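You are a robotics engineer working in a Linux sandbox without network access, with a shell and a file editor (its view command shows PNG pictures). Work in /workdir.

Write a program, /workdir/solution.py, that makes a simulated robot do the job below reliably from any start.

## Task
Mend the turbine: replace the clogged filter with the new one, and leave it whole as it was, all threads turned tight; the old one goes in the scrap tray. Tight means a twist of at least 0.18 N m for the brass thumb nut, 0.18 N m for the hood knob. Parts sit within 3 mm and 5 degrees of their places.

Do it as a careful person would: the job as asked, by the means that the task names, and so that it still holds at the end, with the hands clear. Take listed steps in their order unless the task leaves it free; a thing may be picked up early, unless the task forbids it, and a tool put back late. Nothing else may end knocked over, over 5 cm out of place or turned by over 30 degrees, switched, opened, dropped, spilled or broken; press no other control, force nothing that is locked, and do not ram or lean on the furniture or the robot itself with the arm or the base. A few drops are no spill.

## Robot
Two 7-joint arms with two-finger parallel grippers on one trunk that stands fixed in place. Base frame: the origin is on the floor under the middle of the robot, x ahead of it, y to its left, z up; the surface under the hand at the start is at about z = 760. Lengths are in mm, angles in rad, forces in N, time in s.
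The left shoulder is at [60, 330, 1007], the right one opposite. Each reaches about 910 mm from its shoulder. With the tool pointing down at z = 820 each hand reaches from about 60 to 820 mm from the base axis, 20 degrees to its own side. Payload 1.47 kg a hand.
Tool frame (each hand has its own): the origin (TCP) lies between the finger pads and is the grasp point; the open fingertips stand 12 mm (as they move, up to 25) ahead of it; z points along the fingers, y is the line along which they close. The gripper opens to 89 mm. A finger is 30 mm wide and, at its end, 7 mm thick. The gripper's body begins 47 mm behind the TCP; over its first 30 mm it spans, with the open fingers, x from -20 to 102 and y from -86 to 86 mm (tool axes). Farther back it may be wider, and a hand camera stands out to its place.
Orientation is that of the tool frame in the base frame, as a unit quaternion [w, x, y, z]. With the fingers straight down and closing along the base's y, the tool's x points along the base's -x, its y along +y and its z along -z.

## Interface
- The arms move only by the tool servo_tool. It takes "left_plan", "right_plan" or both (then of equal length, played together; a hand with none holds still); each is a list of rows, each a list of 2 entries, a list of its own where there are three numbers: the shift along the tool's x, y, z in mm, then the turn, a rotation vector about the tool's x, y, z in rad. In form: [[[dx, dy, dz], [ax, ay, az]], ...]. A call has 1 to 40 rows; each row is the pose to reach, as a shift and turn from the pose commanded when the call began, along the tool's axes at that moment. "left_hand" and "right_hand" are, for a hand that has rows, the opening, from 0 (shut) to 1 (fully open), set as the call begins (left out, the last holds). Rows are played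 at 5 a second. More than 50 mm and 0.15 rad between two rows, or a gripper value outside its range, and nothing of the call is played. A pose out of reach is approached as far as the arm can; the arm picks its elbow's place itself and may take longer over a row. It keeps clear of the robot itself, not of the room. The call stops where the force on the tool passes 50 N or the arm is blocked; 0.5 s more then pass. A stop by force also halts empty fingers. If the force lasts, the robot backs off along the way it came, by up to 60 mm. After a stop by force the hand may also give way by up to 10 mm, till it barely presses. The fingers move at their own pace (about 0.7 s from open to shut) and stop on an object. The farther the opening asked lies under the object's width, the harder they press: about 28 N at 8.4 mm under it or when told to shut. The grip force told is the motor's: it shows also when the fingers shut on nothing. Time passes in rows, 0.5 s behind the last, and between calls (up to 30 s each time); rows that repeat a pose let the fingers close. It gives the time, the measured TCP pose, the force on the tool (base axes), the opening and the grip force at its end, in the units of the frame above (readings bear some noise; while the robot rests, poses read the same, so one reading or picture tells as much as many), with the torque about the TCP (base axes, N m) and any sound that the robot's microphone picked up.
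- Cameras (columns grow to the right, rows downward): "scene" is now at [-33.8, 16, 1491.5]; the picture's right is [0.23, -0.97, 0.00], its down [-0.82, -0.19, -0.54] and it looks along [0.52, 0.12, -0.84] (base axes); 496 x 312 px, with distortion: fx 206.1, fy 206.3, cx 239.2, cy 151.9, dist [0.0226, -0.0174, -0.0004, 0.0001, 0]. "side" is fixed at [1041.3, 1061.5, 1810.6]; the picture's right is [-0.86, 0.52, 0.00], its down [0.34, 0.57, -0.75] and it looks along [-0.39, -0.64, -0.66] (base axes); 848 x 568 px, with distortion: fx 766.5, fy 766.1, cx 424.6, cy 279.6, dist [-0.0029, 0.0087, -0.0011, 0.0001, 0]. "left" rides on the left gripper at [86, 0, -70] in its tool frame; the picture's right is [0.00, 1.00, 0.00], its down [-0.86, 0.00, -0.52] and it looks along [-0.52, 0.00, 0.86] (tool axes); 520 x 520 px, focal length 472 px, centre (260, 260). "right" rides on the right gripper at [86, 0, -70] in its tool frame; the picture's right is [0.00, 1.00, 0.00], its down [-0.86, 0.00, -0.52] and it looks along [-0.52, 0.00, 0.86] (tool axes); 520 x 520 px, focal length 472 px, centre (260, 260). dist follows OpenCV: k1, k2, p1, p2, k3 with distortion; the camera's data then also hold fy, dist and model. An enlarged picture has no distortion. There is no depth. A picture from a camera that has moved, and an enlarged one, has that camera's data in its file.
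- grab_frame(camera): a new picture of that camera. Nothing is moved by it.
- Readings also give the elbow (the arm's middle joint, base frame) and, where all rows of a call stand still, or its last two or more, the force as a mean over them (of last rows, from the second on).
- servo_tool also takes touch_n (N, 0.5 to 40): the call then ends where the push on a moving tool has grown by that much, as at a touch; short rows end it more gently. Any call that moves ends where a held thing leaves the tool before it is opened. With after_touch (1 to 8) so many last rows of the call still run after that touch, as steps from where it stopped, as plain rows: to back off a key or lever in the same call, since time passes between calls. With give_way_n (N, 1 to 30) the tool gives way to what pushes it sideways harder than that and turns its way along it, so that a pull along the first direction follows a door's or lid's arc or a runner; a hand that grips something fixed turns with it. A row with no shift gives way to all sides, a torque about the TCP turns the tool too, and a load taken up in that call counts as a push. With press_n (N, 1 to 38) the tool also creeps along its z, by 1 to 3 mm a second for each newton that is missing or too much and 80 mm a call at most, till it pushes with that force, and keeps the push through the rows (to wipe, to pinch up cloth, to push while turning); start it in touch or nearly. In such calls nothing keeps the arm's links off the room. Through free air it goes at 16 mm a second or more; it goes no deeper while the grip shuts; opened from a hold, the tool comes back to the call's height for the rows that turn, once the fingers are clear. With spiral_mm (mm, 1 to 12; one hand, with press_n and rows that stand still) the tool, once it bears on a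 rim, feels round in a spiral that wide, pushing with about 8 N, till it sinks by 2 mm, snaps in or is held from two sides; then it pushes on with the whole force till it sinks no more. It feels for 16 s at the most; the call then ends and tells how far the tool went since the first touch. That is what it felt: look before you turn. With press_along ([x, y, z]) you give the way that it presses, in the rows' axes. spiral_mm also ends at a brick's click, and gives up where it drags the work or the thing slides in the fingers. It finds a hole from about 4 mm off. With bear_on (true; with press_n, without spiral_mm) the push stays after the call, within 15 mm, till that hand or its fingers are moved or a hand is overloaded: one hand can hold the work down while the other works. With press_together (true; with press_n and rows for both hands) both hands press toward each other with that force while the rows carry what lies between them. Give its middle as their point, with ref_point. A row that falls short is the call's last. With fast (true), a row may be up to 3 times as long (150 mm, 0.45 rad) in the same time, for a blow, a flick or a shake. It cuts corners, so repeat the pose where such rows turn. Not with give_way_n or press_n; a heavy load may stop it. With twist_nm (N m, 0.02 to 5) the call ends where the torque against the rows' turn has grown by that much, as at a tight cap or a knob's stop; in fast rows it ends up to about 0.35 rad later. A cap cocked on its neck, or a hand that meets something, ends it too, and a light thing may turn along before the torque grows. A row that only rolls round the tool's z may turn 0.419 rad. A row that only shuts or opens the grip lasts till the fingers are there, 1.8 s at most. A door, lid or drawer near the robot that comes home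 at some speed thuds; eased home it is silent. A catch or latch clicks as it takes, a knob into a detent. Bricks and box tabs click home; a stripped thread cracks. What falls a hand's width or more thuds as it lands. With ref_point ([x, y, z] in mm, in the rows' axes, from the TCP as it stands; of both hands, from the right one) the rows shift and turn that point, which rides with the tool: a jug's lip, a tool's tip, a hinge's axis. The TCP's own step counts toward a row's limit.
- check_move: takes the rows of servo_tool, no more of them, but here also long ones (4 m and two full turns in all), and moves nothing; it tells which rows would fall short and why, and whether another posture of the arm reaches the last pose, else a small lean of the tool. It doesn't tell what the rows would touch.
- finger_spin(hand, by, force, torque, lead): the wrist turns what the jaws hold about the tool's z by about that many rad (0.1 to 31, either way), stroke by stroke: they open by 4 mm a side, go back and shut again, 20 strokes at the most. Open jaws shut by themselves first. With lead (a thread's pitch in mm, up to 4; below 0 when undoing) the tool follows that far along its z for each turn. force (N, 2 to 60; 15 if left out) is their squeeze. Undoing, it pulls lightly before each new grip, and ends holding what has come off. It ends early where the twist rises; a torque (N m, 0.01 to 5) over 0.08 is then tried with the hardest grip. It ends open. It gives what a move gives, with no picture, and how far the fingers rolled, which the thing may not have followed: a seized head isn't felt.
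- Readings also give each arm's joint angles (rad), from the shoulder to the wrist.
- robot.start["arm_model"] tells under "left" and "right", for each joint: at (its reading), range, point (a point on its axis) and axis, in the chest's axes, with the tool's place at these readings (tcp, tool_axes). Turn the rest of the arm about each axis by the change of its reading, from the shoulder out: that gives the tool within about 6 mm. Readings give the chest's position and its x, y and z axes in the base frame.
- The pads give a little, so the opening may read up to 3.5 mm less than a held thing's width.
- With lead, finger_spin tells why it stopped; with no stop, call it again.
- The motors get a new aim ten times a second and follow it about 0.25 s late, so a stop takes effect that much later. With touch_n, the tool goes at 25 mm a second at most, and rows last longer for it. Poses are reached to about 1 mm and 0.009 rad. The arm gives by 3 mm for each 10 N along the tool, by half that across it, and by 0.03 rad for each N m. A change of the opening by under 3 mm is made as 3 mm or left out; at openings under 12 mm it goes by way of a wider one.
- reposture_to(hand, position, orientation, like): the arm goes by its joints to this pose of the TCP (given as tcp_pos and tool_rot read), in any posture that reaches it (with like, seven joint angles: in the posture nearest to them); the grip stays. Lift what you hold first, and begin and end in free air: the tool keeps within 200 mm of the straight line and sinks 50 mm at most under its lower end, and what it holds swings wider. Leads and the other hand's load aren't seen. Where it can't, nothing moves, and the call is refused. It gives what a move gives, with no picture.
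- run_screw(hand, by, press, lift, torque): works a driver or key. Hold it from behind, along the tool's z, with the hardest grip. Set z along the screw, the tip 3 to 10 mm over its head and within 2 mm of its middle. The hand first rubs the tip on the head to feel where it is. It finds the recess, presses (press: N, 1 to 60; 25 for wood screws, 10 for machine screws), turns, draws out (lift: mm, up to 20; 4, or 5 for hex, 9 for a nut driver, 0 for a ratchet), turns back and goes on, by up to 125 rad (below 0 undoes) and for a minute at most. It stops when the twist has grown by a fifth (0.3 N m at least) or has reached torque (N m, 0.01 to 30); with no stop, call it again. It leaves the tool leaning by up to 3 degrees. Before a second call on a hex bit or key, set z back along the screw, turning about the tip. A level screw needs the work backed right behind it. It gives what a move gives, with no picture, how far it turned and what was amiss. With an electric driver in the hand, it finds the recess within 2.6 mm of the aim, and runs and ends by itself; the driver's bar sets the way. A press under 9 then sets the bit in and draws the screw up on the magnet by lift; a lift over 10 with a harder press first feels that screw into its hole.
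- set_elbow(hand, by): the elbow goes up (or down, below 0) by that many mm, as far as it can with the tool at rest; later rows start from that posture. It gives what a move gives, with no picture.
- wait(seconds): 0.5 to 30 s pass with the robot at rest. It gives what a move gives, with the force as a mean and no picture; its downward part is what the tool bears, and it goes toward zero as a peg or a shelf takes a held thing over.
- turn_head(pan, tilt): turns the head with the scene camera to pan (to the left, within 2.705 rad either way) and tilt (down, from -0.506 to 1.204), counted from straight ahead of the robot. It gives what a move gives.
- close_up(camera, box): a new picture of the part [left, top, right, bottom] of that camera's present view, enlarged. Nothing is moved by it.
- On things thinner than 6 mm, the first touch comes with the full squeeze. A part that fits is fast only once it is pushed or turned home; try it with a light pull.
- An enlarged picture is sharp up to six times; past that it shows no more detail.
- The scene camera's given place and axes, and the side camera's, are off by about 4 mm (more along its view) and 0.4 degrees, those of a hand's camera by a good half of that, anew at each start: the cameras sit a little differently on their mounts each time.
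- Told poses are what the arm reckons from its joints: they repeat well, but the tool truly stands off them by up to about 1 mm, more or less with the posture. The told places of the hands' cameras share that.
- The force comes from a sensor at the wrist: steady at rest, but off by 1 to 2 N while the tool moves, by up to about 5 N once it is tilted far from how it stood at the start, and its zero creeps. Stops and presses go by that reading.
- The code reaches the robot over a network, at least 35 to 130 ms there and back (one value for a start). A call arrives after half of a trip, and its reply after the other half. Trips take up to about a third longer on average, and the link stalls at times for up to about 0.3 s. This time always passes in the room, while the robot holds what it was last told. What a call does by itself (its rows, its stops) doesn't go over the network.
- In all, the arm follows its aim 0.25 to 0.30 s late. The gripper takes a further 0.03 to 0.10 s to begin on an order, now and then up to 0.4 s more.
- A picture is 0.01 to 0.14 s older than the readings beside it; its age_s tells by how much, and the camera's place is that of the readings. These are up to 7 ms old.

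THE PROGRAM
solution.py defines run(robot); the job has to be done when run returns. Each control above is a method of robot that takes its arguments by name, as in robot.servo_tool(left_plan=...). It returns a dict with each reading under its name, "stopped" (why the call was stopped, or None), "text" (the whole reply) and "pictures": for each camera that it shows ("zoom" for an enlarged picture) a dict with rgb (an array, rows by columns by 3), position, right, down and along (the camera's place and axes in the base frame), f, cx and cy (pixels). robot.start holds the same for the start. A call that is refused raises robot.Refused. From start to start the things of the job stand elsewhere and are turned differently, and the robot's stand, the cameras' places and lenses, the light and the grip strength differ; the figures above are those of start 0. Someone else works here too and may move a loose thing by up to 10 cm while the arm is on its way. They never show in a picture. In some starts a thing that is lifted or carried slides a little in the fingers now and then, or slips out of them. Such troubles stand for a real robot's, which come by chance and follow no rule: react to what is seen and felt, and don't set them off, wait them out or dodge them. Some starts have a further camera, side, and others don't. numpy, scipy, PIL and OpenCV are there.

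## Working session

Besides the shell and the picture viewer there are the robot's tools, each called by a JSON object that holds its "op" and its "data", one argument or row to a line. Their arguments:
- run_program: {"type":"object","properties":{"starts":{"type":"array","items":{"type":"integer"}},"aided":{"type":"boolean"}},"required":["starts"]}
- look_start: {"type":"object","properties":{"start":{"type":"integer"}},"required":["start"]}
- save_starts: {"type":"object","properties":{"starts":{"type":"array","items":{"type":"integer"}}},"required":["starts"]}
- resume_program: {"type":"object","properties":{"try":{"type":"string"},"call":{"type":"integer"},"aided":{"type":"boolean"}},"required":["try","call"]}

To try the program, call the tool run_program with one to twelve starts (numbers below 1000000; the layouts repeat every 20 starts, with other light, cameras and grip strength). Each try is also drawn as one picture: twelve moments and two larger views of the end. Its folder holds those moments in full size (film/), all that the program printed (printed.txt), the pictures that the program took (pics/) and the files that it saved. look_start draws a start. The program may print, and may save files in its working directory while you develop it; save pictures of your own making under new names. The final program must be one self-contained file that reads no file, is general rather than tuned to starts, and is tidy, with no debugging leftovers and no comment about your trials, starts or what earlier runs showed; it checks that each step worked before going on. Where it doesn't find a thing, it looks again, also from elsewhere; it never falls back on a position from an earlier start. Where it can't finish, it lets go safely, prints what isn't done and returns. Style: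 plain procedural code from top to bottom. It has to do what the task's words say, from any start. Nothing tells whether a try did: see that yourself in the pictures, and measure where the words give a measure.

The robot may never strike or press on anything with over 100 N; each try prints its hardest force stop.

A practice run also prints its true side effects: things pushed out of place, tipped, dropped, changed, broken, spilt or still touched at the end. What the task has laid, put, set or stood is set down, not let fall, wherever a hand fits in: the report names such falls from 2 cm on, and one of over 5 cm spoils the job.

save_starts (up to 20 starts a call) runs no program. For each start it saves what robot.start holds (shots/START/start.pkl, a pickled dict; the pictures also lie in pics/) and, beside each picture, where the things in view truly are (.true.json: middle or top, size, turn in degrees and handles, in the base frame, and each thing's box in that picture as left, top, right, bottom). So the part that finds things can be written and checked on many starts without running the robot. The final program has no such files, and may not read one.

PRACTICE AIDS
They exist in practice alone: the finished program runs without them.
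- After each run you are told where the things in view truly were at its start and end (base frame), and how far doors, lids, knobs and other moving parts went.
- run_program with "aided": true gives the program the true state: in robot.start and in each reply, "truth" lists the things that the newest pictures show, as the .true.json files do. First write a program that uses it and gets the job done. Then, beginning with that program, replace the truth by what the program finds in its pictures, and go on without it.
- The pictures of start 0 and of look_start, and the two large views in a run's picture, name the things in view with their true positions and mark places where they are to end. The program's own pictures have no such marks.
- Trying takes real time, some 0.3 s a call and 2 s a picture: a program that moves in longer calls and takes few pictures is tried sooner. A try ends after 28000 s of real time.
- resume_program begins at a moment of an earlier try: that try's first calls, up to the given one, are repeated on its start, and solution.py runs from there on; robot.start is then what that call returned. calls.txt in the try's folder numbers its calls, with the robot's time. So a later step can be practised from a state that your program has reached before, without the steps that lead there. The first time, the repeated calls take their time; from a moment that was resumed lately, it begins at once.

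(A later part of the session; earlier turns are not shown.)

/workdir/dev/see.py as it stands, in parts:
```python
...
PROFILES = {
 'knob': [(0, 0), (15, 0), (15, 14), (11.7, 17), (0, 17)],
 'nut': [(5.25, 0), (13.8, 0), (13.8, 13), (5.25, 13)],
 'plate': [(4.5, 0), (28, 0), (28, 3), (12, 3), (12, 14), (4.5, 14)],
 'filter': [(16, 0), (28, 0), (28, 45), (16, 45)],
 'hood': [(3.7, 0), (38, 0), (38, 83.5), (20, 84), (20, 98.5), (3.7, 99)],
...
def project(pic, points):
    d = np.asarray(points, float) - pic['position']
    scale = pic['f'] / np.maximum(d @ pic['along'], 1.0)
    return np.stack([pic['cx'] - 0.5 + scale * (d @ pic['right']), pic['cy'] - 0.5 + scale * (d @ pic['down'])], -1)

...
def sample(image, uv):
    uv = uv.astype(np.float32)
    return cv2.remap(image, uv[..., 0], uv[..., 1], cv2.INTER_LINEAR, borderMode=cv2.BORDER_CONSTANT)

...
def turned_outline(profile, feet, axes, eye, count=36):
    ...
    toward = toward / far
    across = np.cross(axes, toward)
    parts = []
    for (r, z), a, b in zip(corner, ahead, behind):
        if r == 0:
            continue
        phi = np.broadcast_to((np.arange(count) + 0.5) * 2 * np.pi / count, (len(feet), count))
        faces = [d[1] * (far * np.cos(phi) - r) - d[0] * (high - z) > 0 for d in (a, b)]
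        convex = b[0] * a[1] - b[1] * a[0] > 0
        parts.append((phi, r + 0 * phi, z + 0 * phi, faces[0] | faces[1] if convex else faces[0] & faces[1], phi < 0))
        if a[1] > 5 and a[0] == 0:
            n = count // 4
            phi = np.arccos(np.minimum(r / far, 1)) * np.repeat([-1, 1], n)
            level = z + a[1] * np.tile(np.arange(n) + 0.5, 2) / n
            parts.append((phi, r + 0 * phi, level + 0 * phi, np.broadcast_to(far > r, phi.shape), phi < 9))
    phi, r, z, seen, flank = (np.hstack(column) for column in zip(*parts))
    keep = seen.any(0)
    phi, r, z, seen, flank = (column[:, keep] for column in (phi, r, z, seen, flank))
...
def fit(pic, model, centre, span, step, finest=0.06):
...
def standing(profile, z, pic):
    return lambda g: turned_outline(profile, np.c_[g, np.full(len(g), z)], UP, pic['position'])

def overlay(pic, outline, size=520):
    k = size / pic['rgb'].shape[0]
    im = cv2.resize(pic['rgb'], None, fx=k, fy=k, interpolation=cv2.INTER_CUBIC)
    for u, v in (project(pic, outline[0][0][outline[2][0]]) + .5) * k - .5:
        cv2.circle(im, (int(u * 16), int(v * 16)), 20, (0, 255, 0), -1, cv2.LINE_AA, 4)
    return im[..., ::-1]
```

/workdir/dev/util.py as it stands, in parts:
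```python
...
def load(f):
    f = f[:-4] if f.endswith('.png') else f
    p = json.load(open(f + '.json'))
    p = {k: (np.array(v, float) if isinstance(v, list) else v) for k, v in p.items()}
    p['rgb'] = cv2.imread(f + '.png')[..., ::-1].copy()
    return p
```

View /workdir/v1.png

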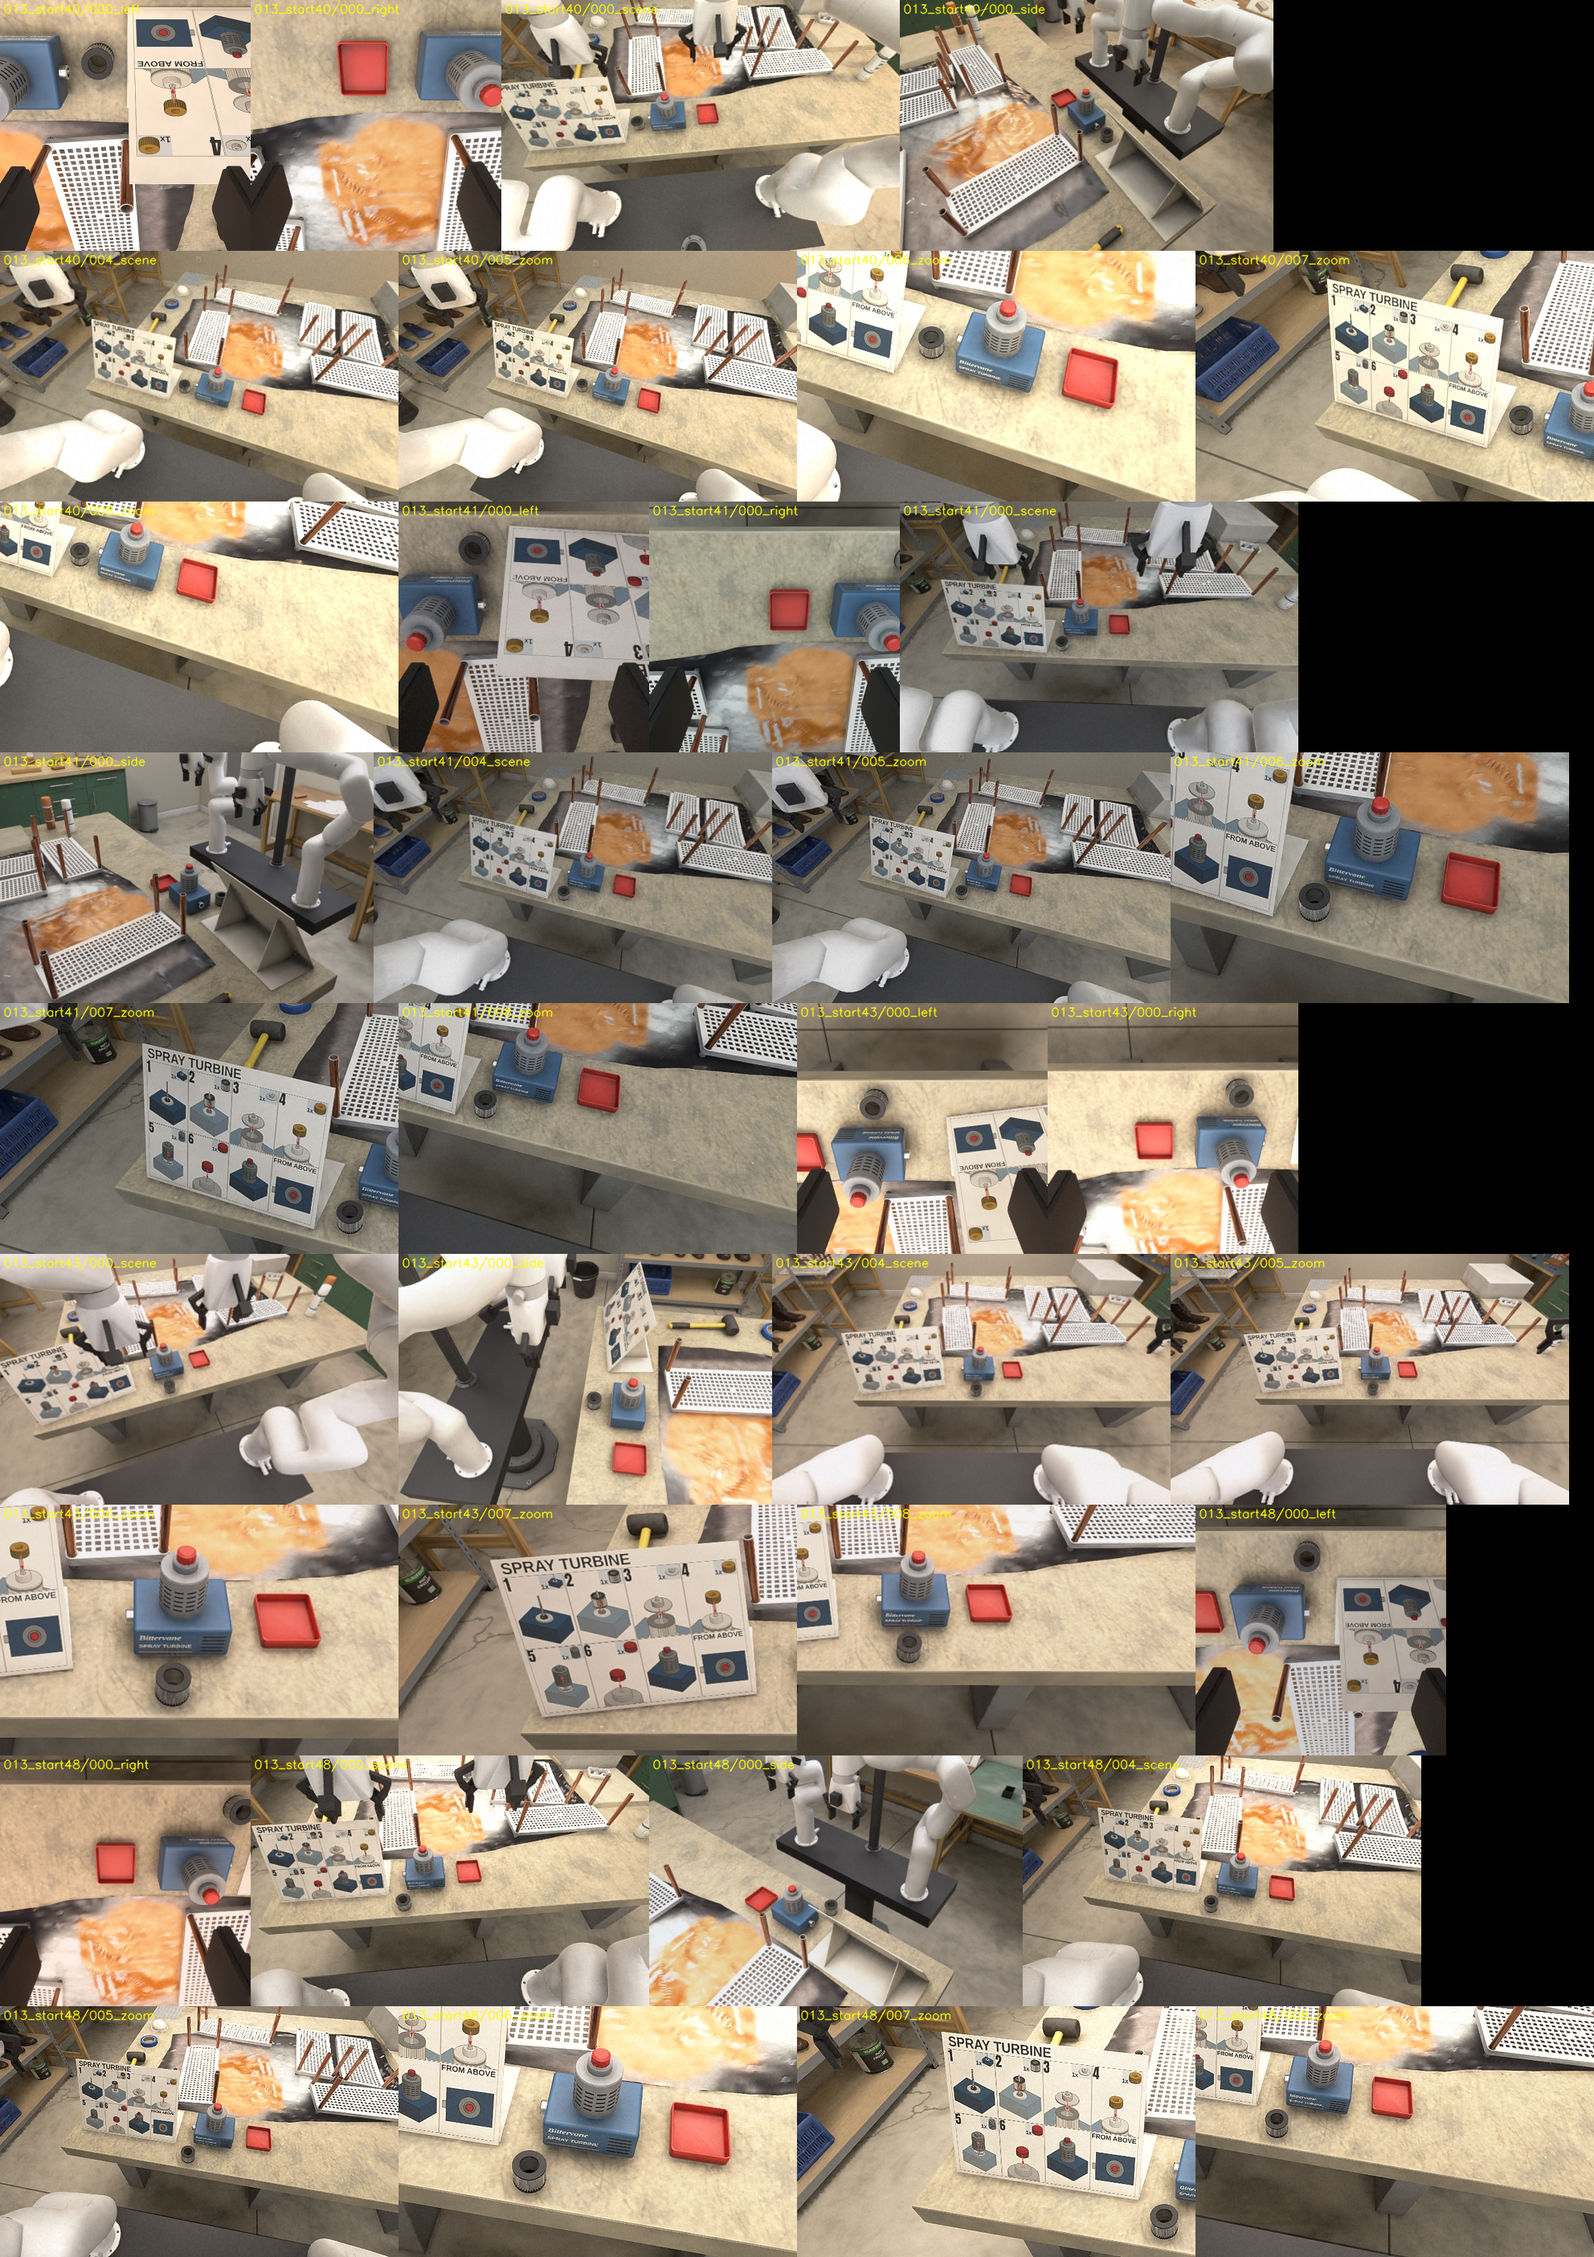

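```bash
cd /workdir; python3 - <<'E'
import re
s=open('dev/see.py').read()
s=s.replace("""        convex = b[0] * a[1] - b[1] * a[0] > 0
        parts.append((phi, r + 0 * phi, z + 0 * phi, faces[0] | faces[1] if convex else faces[0] & faces[1], phi < 0))""","""        if r == corner[0, 0]:
            seen = faces[0] if z == corner[0, 1] else faces[1]
        else:
            seen = faces[0] | faces[1] if b[0] * a[1] > b[1] * a[0] else faces[0] & faces[1]
        parts.append((phi, r + 0 * phi, z + 0 * phi, seen, phi < 0))""")
s+='''
def straight_outline(edges, poses, count=24):
    a, b = np.array(edges, float).transpose(1, 0, 2)
    local = (a[:, None] + (b - a)[:, None] * ((np.arange(count) + 0.5) / count)[:, None]).reshape(-1, 3)
    ways = np.repeat((b - a) / np.linalg.norm(b - a, axis=1, keepdims=True), count, 0)
    turn = Rotation.from_euler('z', -poses[:, 2]).as_matrix()
    return local @ turn + (poses * [1, 1, 0])[:, None], ways @ turn, np.ones((len(poses), len(local)), bool)

def loop(*corners):
    return list(zip(corners, corners[1:] + corners[:1]))

def rectangle(x, y, z):
    return loop((-x, -y, z), (x, -y, z), (x, y, z), (-x, y, z))

def log_colour(pic, blur=1.0):
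    logs = np.log(cv2.GaussianBlur(pic['rgb'].astype(np.float32), (0, 0), blur) + 12)
    return logs - np.median(logs, (0, 1))

def plan(xs, ys, z):
    return np.stack(np.broadcast_arrays(xs[:, None], ys, z), -1)
'''
open('dev/see.py','w').write(s)
E
cat > dev/t2.py <<'E'
import sys, time, glob, json; sys.path.insert(0,'dev')
from see import *; from util import load
ims=[]
for d in sorted(glob.glob('runs/01[34]_start*')):
    T=json.load(open(d+'/truth.json')); k=np.array(T['hood knob']['centre'][:2],float)
    p=load(d+'/pics/005_zoom'); r,g,b=log_colour(p).transpose(2,0,1)
    xs,ys=np.arange(200,850,5.),np.arange(-600,600,5.)
    out=[]
    for m,z,size in (((b-r>.4),820,(150,150)),((2*(r-g)-(r-b)>.35)&(r-g>.35),772,(100,110))):
        P=plan(xs,ys,z); c=cv2.blur(sample(m.astype(np.float32),project(p,P)),(size[0]//5,size[1]//5))
        out.append((P.reshape(-1,3)[c.argmax(),:2],c.max()))
    p=load(d+'/pics/006_zoom'); t=time.time()
    full=[(0,0),(38,0),(38,83.5),(20,84),(20,99),(15,99.01),(15,113),(11.7,116),(0,116)]
    x,s=fit(p,standing(full,835,p),out[0][0],50,3,.5)
    case=lambda g:straight_outline(rectangle(59,79,834),g)
    c,sc=fit(p,case,np.r_[x,0],(0,0,.8),(3,3,.04),.5)
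    tray=lambda g:straight_outline(rectangle(55,50,784)+rectangle(51,46,785),g)
    tr,st=fit(p,tray,np.r_[out[1][0],0],(20,20,.8),(3,3,.05),.5)
    f,sf=fit(p,standing(PROFILES['filter'],760,p),x,(250,300),4,.5)
    p=load(d+'/pics/007_zoom')
    E=loop((-96.5,-210,760),(27,-210,1025),(27,210,1025),(-96.5,210,760))+[((-96.5,-210,761),(96.5,-210,761))]
    leaf=lambda g:straight_outline(E,g)
    l,sl=fit(p,leaf,np.r_[x+(0,400),0],(150,150,.4),(6,6,.025),.5)
    L=T.get('spray turbine leaflet')
    print(d[-2:],(out[0][0]-k),round(out[0][1],2),out[1][0]-k-(15,-190),round(out[1][1],2),'stud',(x-k).round(1),round(s,2),'case',(c-np.r_[x,0]).round(2),round(sc,2),'tray',(tr-np.r_[x+(15,-190),0]).round(2),round(st,2),'filt',(f-T['new filter']['centre'][:2]-(x-k)).round(1),round(sf,2),'leaf',L and (l-np.r_[L['centre'][:2]+x-k,np.radians(L['yaw']+90)]).round(2),round(sl,2),round(time.time()-t,1))
    ims.append(overlay(p,leaf(l[None]),312))
cv2.imwrite('v1.png',np.vstack([np.hstack(ims[k:k+4]) for k in range(0,8,4)]))
E
python3 dev/t2.py
```

```text
40 [0. 5.] 0.59 [10.  0.] 0.98 stud [3.  2.4] 0.57 case [-0.75 -0.75  0.02] 0.63 tray [-1.288e+01  2.880e+00  1.000e-02] 0.67 filt [-2.  0.] 0.68 leaf [23.62  4.62  0.03] 0.5 1.7
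41 [-10.   5.] 0.67 [0. 5.] 0.99 stud [-2.5  1.6] 0.56 case [-0.75  0.    0.01] 0.64 tray [-1.25  1.88 -0.01] 0.66 filt [0.  0.5] 0.67 leaf [3.05e+01 1.62e+00 1.00e-02] 0.48 1.7
42 [-5. 10.] 0.56 [10. 10.] 0.97 stud [2.5 5.9] 0.61 case [-0.75 -0.38  0.02] 0.63 tray [2.62 2.62 0.  ] 0.71 filt [-0.5 -2.5] 0.71 leaf [21.62  0.25 -0.  ] 0.51 1.6
43 [0. 5.] 0.59 [5. 0.] 0.99 stud [6.8 0.1] 0.61 case [-3.   -0.75 -0.02] 0.66 tray [-4.   -0.5  -0.02] 0.66 filt [-3.5  1. ] 0.7 leaf None 0.49 1.6
44 [0. 0.] 0.67 [15. -5.] 0.99 stud [ 8.6 -3.4] 0.59 case [-1.5   0.38  0.  ] 0.67 tray [-0.75  2.12 -0.02] 0.67 filt [-1.   0.5] 0.63 leaf None 0.45 1.7
45 [-10.   0.] 0.52 [-5.  0.] 0.99 stud [-6.6 -1.1] 0.67 case [-0.75  0.38  0.  ] 0.64 tray [-4.    2.62 -0.01] 0.69 filt [0.5 1.5] 0.75 leaf [31.88  5.88 -0.  ] 0.5 1.6
46 [-10.   5.] 0.66 [0. 5.] 0.99 stud [-1.4  0.9] 0.62 case [ 0.    0.75 -0.01] 0.61 tray [-0.88  3.38 -0.01] 0.68 filt [0. 1.] 0.71 leaf [ 2.838e+01  4.500e+00 -2.000e-02] 0.51 1.6
47 [ -5. -10.] 0.52 [  5. -10.] 0.99 stud [  1. -10.] 0.66 case [-0.75  0.38  0.  ] 0.67 tray [-2.38  0.75 -0.01] 0.68 filt [-1.  0.] 0.76 leaf None 0.49 1.8
48 [-10.   5.] 0.6 [5. 0.] 0.99 stud [-1.4  1.6] 0.63 case [-1.88  0.    0.01] 0.67 tray [-1.88 -0.5   0.01] 0.68 filt [-1.5  0.5] 0.77 leaf None 0.41 1.8
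49 [0. 5.] 0.56 [10.  5.] 0.99 stud [4.9 3.5] 0.63 case [0. 0. 0.] 0.69 tray [-0.88  3.38 -0.02] 0.68 filt [0.5 0. ] 0.75 leaf None 0.48 1.7
50 [-10.   0.] 0.57 [0. 0.] 0.99 stud [-7.4 -1.5] 0.63 case [ 2.62 -0.75  0.02] 0.61 tray [-0.5   2.62 -0.02] 0.71 filt [1. 0.] 0.7 leaf [ 2.8e+01  1.5e+00 -1.0e-02] 0.53 1.7
51 [-5. 10.] 0.65 [ 5. 10.] 0.99 stud [-0.9  6.6] 0.61 case [-1.12  0.75  0.01] 0.65 tray [-0.5   2.62 -0.01] 0.66 filt [-1.  1.] 0.66 leaf None 0.44 1.5
52 [-5.  0.] 0.66 [ 5. -5.] 1.0 stud [ 2.1 -4.1] 0.6 case [-1.5  -1.12  0.02] 0.68 tray [-17.38   2.12   0.  ] 0.66 filt [-4. -1.] 0.67 leaf [2.762e+01 4.000e+00 1.000e-02] 0.47 1.7
53 [-10. -10.] 0.64 [  0. -10.] 0.99 stud [-3.6 -9.2] 0.6 case [-2.62 -0.38  0.  ] 0.63 tray [-2.75  2.62 -0.02] 0.67 filt [-0.5  0. ] 0.7 leaf [2.938e+01 2.380e+00 1.000e-02] 0.49 1.4
54 [-10.   0.] 0.57 [-5.  0.] 0.98 stud [-7.  -3.8] 0.62 case [0.   0.75 0.  ] 0.64 tray [-1.    3.   -0.02] 0.7 filt [-0.5  0. ] 0.74 leaf None 0.5 1.6
55 [-5. -5.] 0.64 [  5. -10.] 1.0 stud [-0.1 -9.1] 0.59 case [-3.    0.75  0.  ] 0.66 tray [-0.88 -0.5  -0.02] 0.66 filt [-2.5  1. ] 0.72 leaf None 0.46 1.7
56 [-20.  10.] 0.7 [ 0. 10.] 0.99 stud [-4.2  7. ] 0.6 case [-3.75  0.75  0.  ] 0.64 tray [-2.5   3.75 -0.01] 0.67 filt [-1.   0.5] 0.68 leaf None 0.54 1.5
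57 [-5.  5.] 0.56 [-5.  5.] 0.99 stud [-8.4  3.1] 0.62 case [0.38 0.38 0.  ] 0.66 tray [-2.25  3.38 -0.01] 0.7 filt [ 1.  -1.5] 0.76 leaf [ 2.625e+01 -8.800e-01 -2.000e-02] 0.5 1.6
58 [-10.  10.] 0.64 [ 0. 10.] 0.98 stud [-4.8  5.9] 0.58 case [ 0.38 -0.38  0.01] 0.67 tray [ 2.5   1.88 -0.01] 0.69 filt [1. 0.] 0.72 leaf None 0.49 1.6
59 [-5.  5.] 0.55 [10.  5.] 0.99 stud [3.2 3.5] 0.63 case [-1.5  -0.38  0.02] 0.65 tray [0.   0.38 0.  ] 0.72 filt [-0.5  0.5] 0.74 leaf [ 2.3e+01 -6.2e-01 -1.0e-02] 0.45 1.8
```

View /workdir/v1.png

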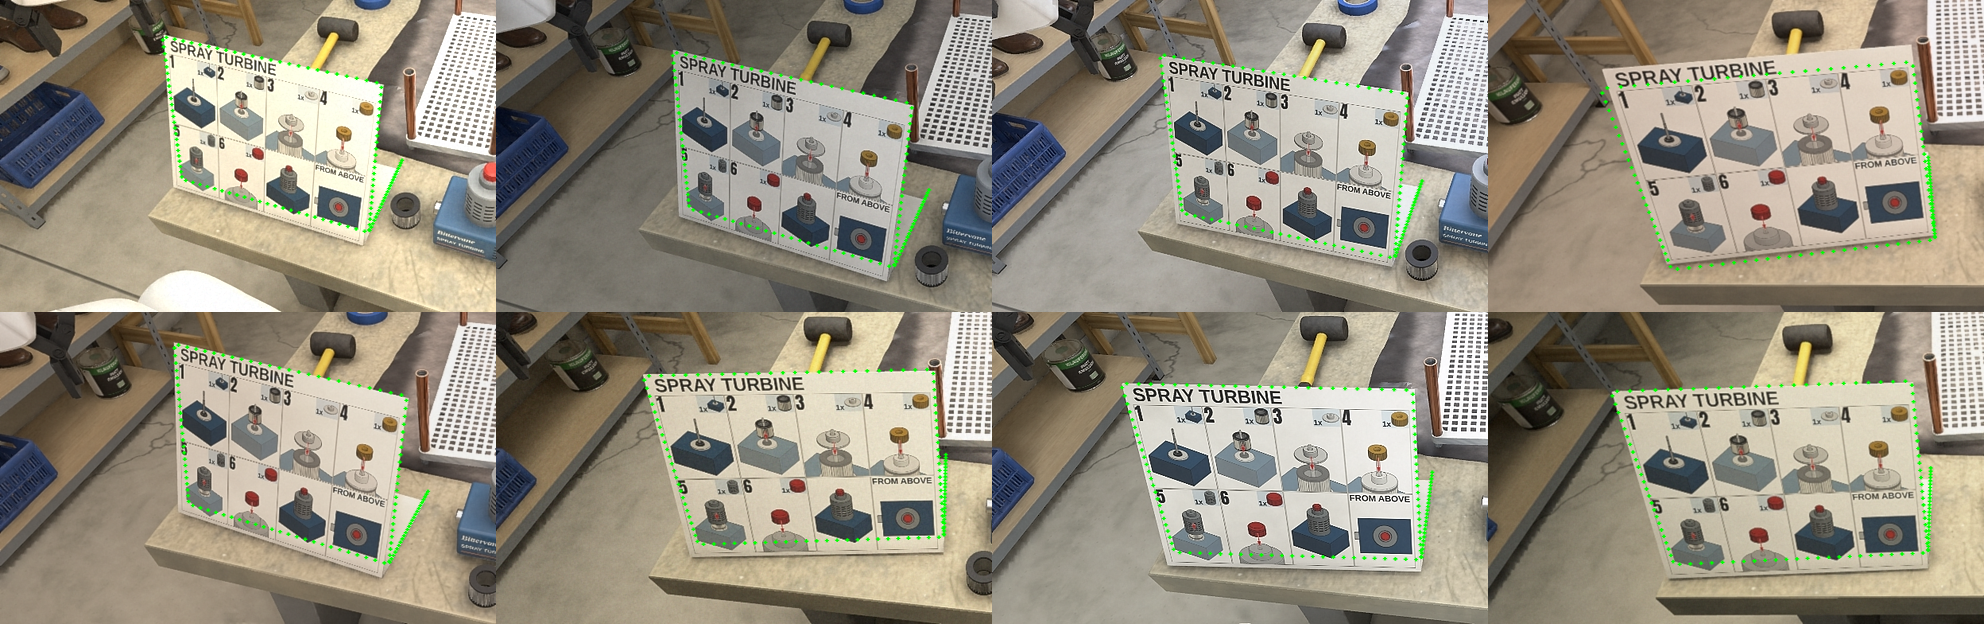

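```bash
cd /workdir; cat > dev/t3.py <<'E'
import sys, time, glob, json; sys.path.insert(0,'dev')
np=__import__('numpy'); np.set_printoptions(suppress=True,precision=2,linewidth=200)
from see import *; from util import load
from scipy.ndimage import distance_transform_edt, label
D=sorted(glob.glob('runs/01[34]_start*'))
P7=[load(d+'/pics/007_zoom') for d in D]; P6=[load(d+'/pics/006_zoom') for d in D]; Ts=[json.load(open(d+'/truth.json')) for d in D]
if 0:
  for top in (44,48,52,56,60):
    E=loop((-96.5,-210,760),(top,-210,1025),(top,210,1025),(-96.5,210,760))+[((-96.5,-210,761),(96.5,-210,761))]
    o=[]
    for p,T in zip(P7,Ts):
        L=T.get('spray turbine leaflet')
        if L:
            t=np.r_[L['centre'][:2],np.radians(L['yaw']+90)]
            l,sl=fit(p,lambda g:straight_outline(E,g),t,(30,30,.1),(3,3,.012),.5); o.append(np.r_[l-t,sl])
    print(top,np.mean(o,0),np.std(o,0))
  for a,b in ((55,50),(54,49),(53,48),(52,47),(50,55)):
    o=[]
    for p,T in zip(P6,Ts):
        t=np.r_[np.array(T['hood knob']['centre'][:2])+(15,-190),0]
        l,sl=fit(p,lambda g:straight_outline(rectangle(a,b,785)+[((-a,-b,761),(-a,b,761))],g),t,(30,30,.8),(3,3,.05),.5); o.append(np.r_[l-t,sl])
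    print(a,b,np.mean(o,0),np.std(o,0))
ims=[]
for d,T in zip(D,Ts):
    k=np.array(T['hood knob']['centre'][:2],float); tray=k+(15,-190)
    p=load(d+'/pics/008_zoom')
    xs,ys=k[0]+np.arange(-260,200,4.),k[1]+np.arange(-600,260,4.)
    P=plan(xs,ys,760); uv=project(p,P)
    c=sample(log_colour(p,1.5)+9,uv)
    ring=abs(np.linalg.norm(P[...,:2]-tray,axis=2)-95)<10
    ref=np.median(c[ring],0); diff=c-ref; bright=diff.mean(2)
    chroma=np.linalg.norm(diff-bright[...,None],axis=2)
    slope=cv2.morphologyEx(bright,cv2.MORPH_GRADIENT,np.ones((3,3)))
    m=(chroma<.07)&(abs(bright)<.35)&(slope<.12)
    m=cv2.medianBlur(m.astype(np.uint8),3)
    m=cv2.morphologyEx(m,cv2.MORPH_OPEN,np.ones((3,3)))
    lab=label(m)[0]; m=lab==np.bincount(lab[ring&(lab>0)]).argmax()
    im=sample(p['rgb'],uv).copy(); im[m]=im[m]*[.6,1,.6]
    ims.append(cv2.resize(im[::-1,::-1,::-1],None,fx=1.8,fy=1.8))
cv2.imwrite('v1.png',np.vstack([np.hstack(ims[k:k+5]) for k in range(0,20,5)]))
E
sed 's/^if 0:/if 1:/' dev/t3.py > dev/t3b.py; python3 dev/t3b.py
```

```text
44 [ 3.41  0.49 -0.    0.63] [4.77 3.79 0.01 0.02]
48 [ 2.21  1.16 -0.    0.68] [2.58 3.58 0.01 0.03]
52 [ 0.79  1.43 -0.    0.72] [2.56 3.44 0.01 0.04]
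56 [-1.73  0.97 -0.    0.7 ] [4.02 3.74 0.01 0.06]
60 [-6.11  0.53 -0.    0.68] [2.65 3.24 0.01 0.05]
55 50 [-1.01  1.86 -0.01  0.73] [4.94 6.27 0.01 0.01]
54 49 [-1.78  1.26 -0.01  0.75] [4.92 5.88 0.01 0.01]
53 48 [-2.33  1.29 -0.01  0.75] [4.82 5.79 0.01 0.02]
52 47 [-2.61  1.61 -0.01  0.72] [4.81 5.61 0.01 0.03]
50 55 [-5.46  6.24  0.02  0.57] [4.94 6.19 0.02 0.01]
```

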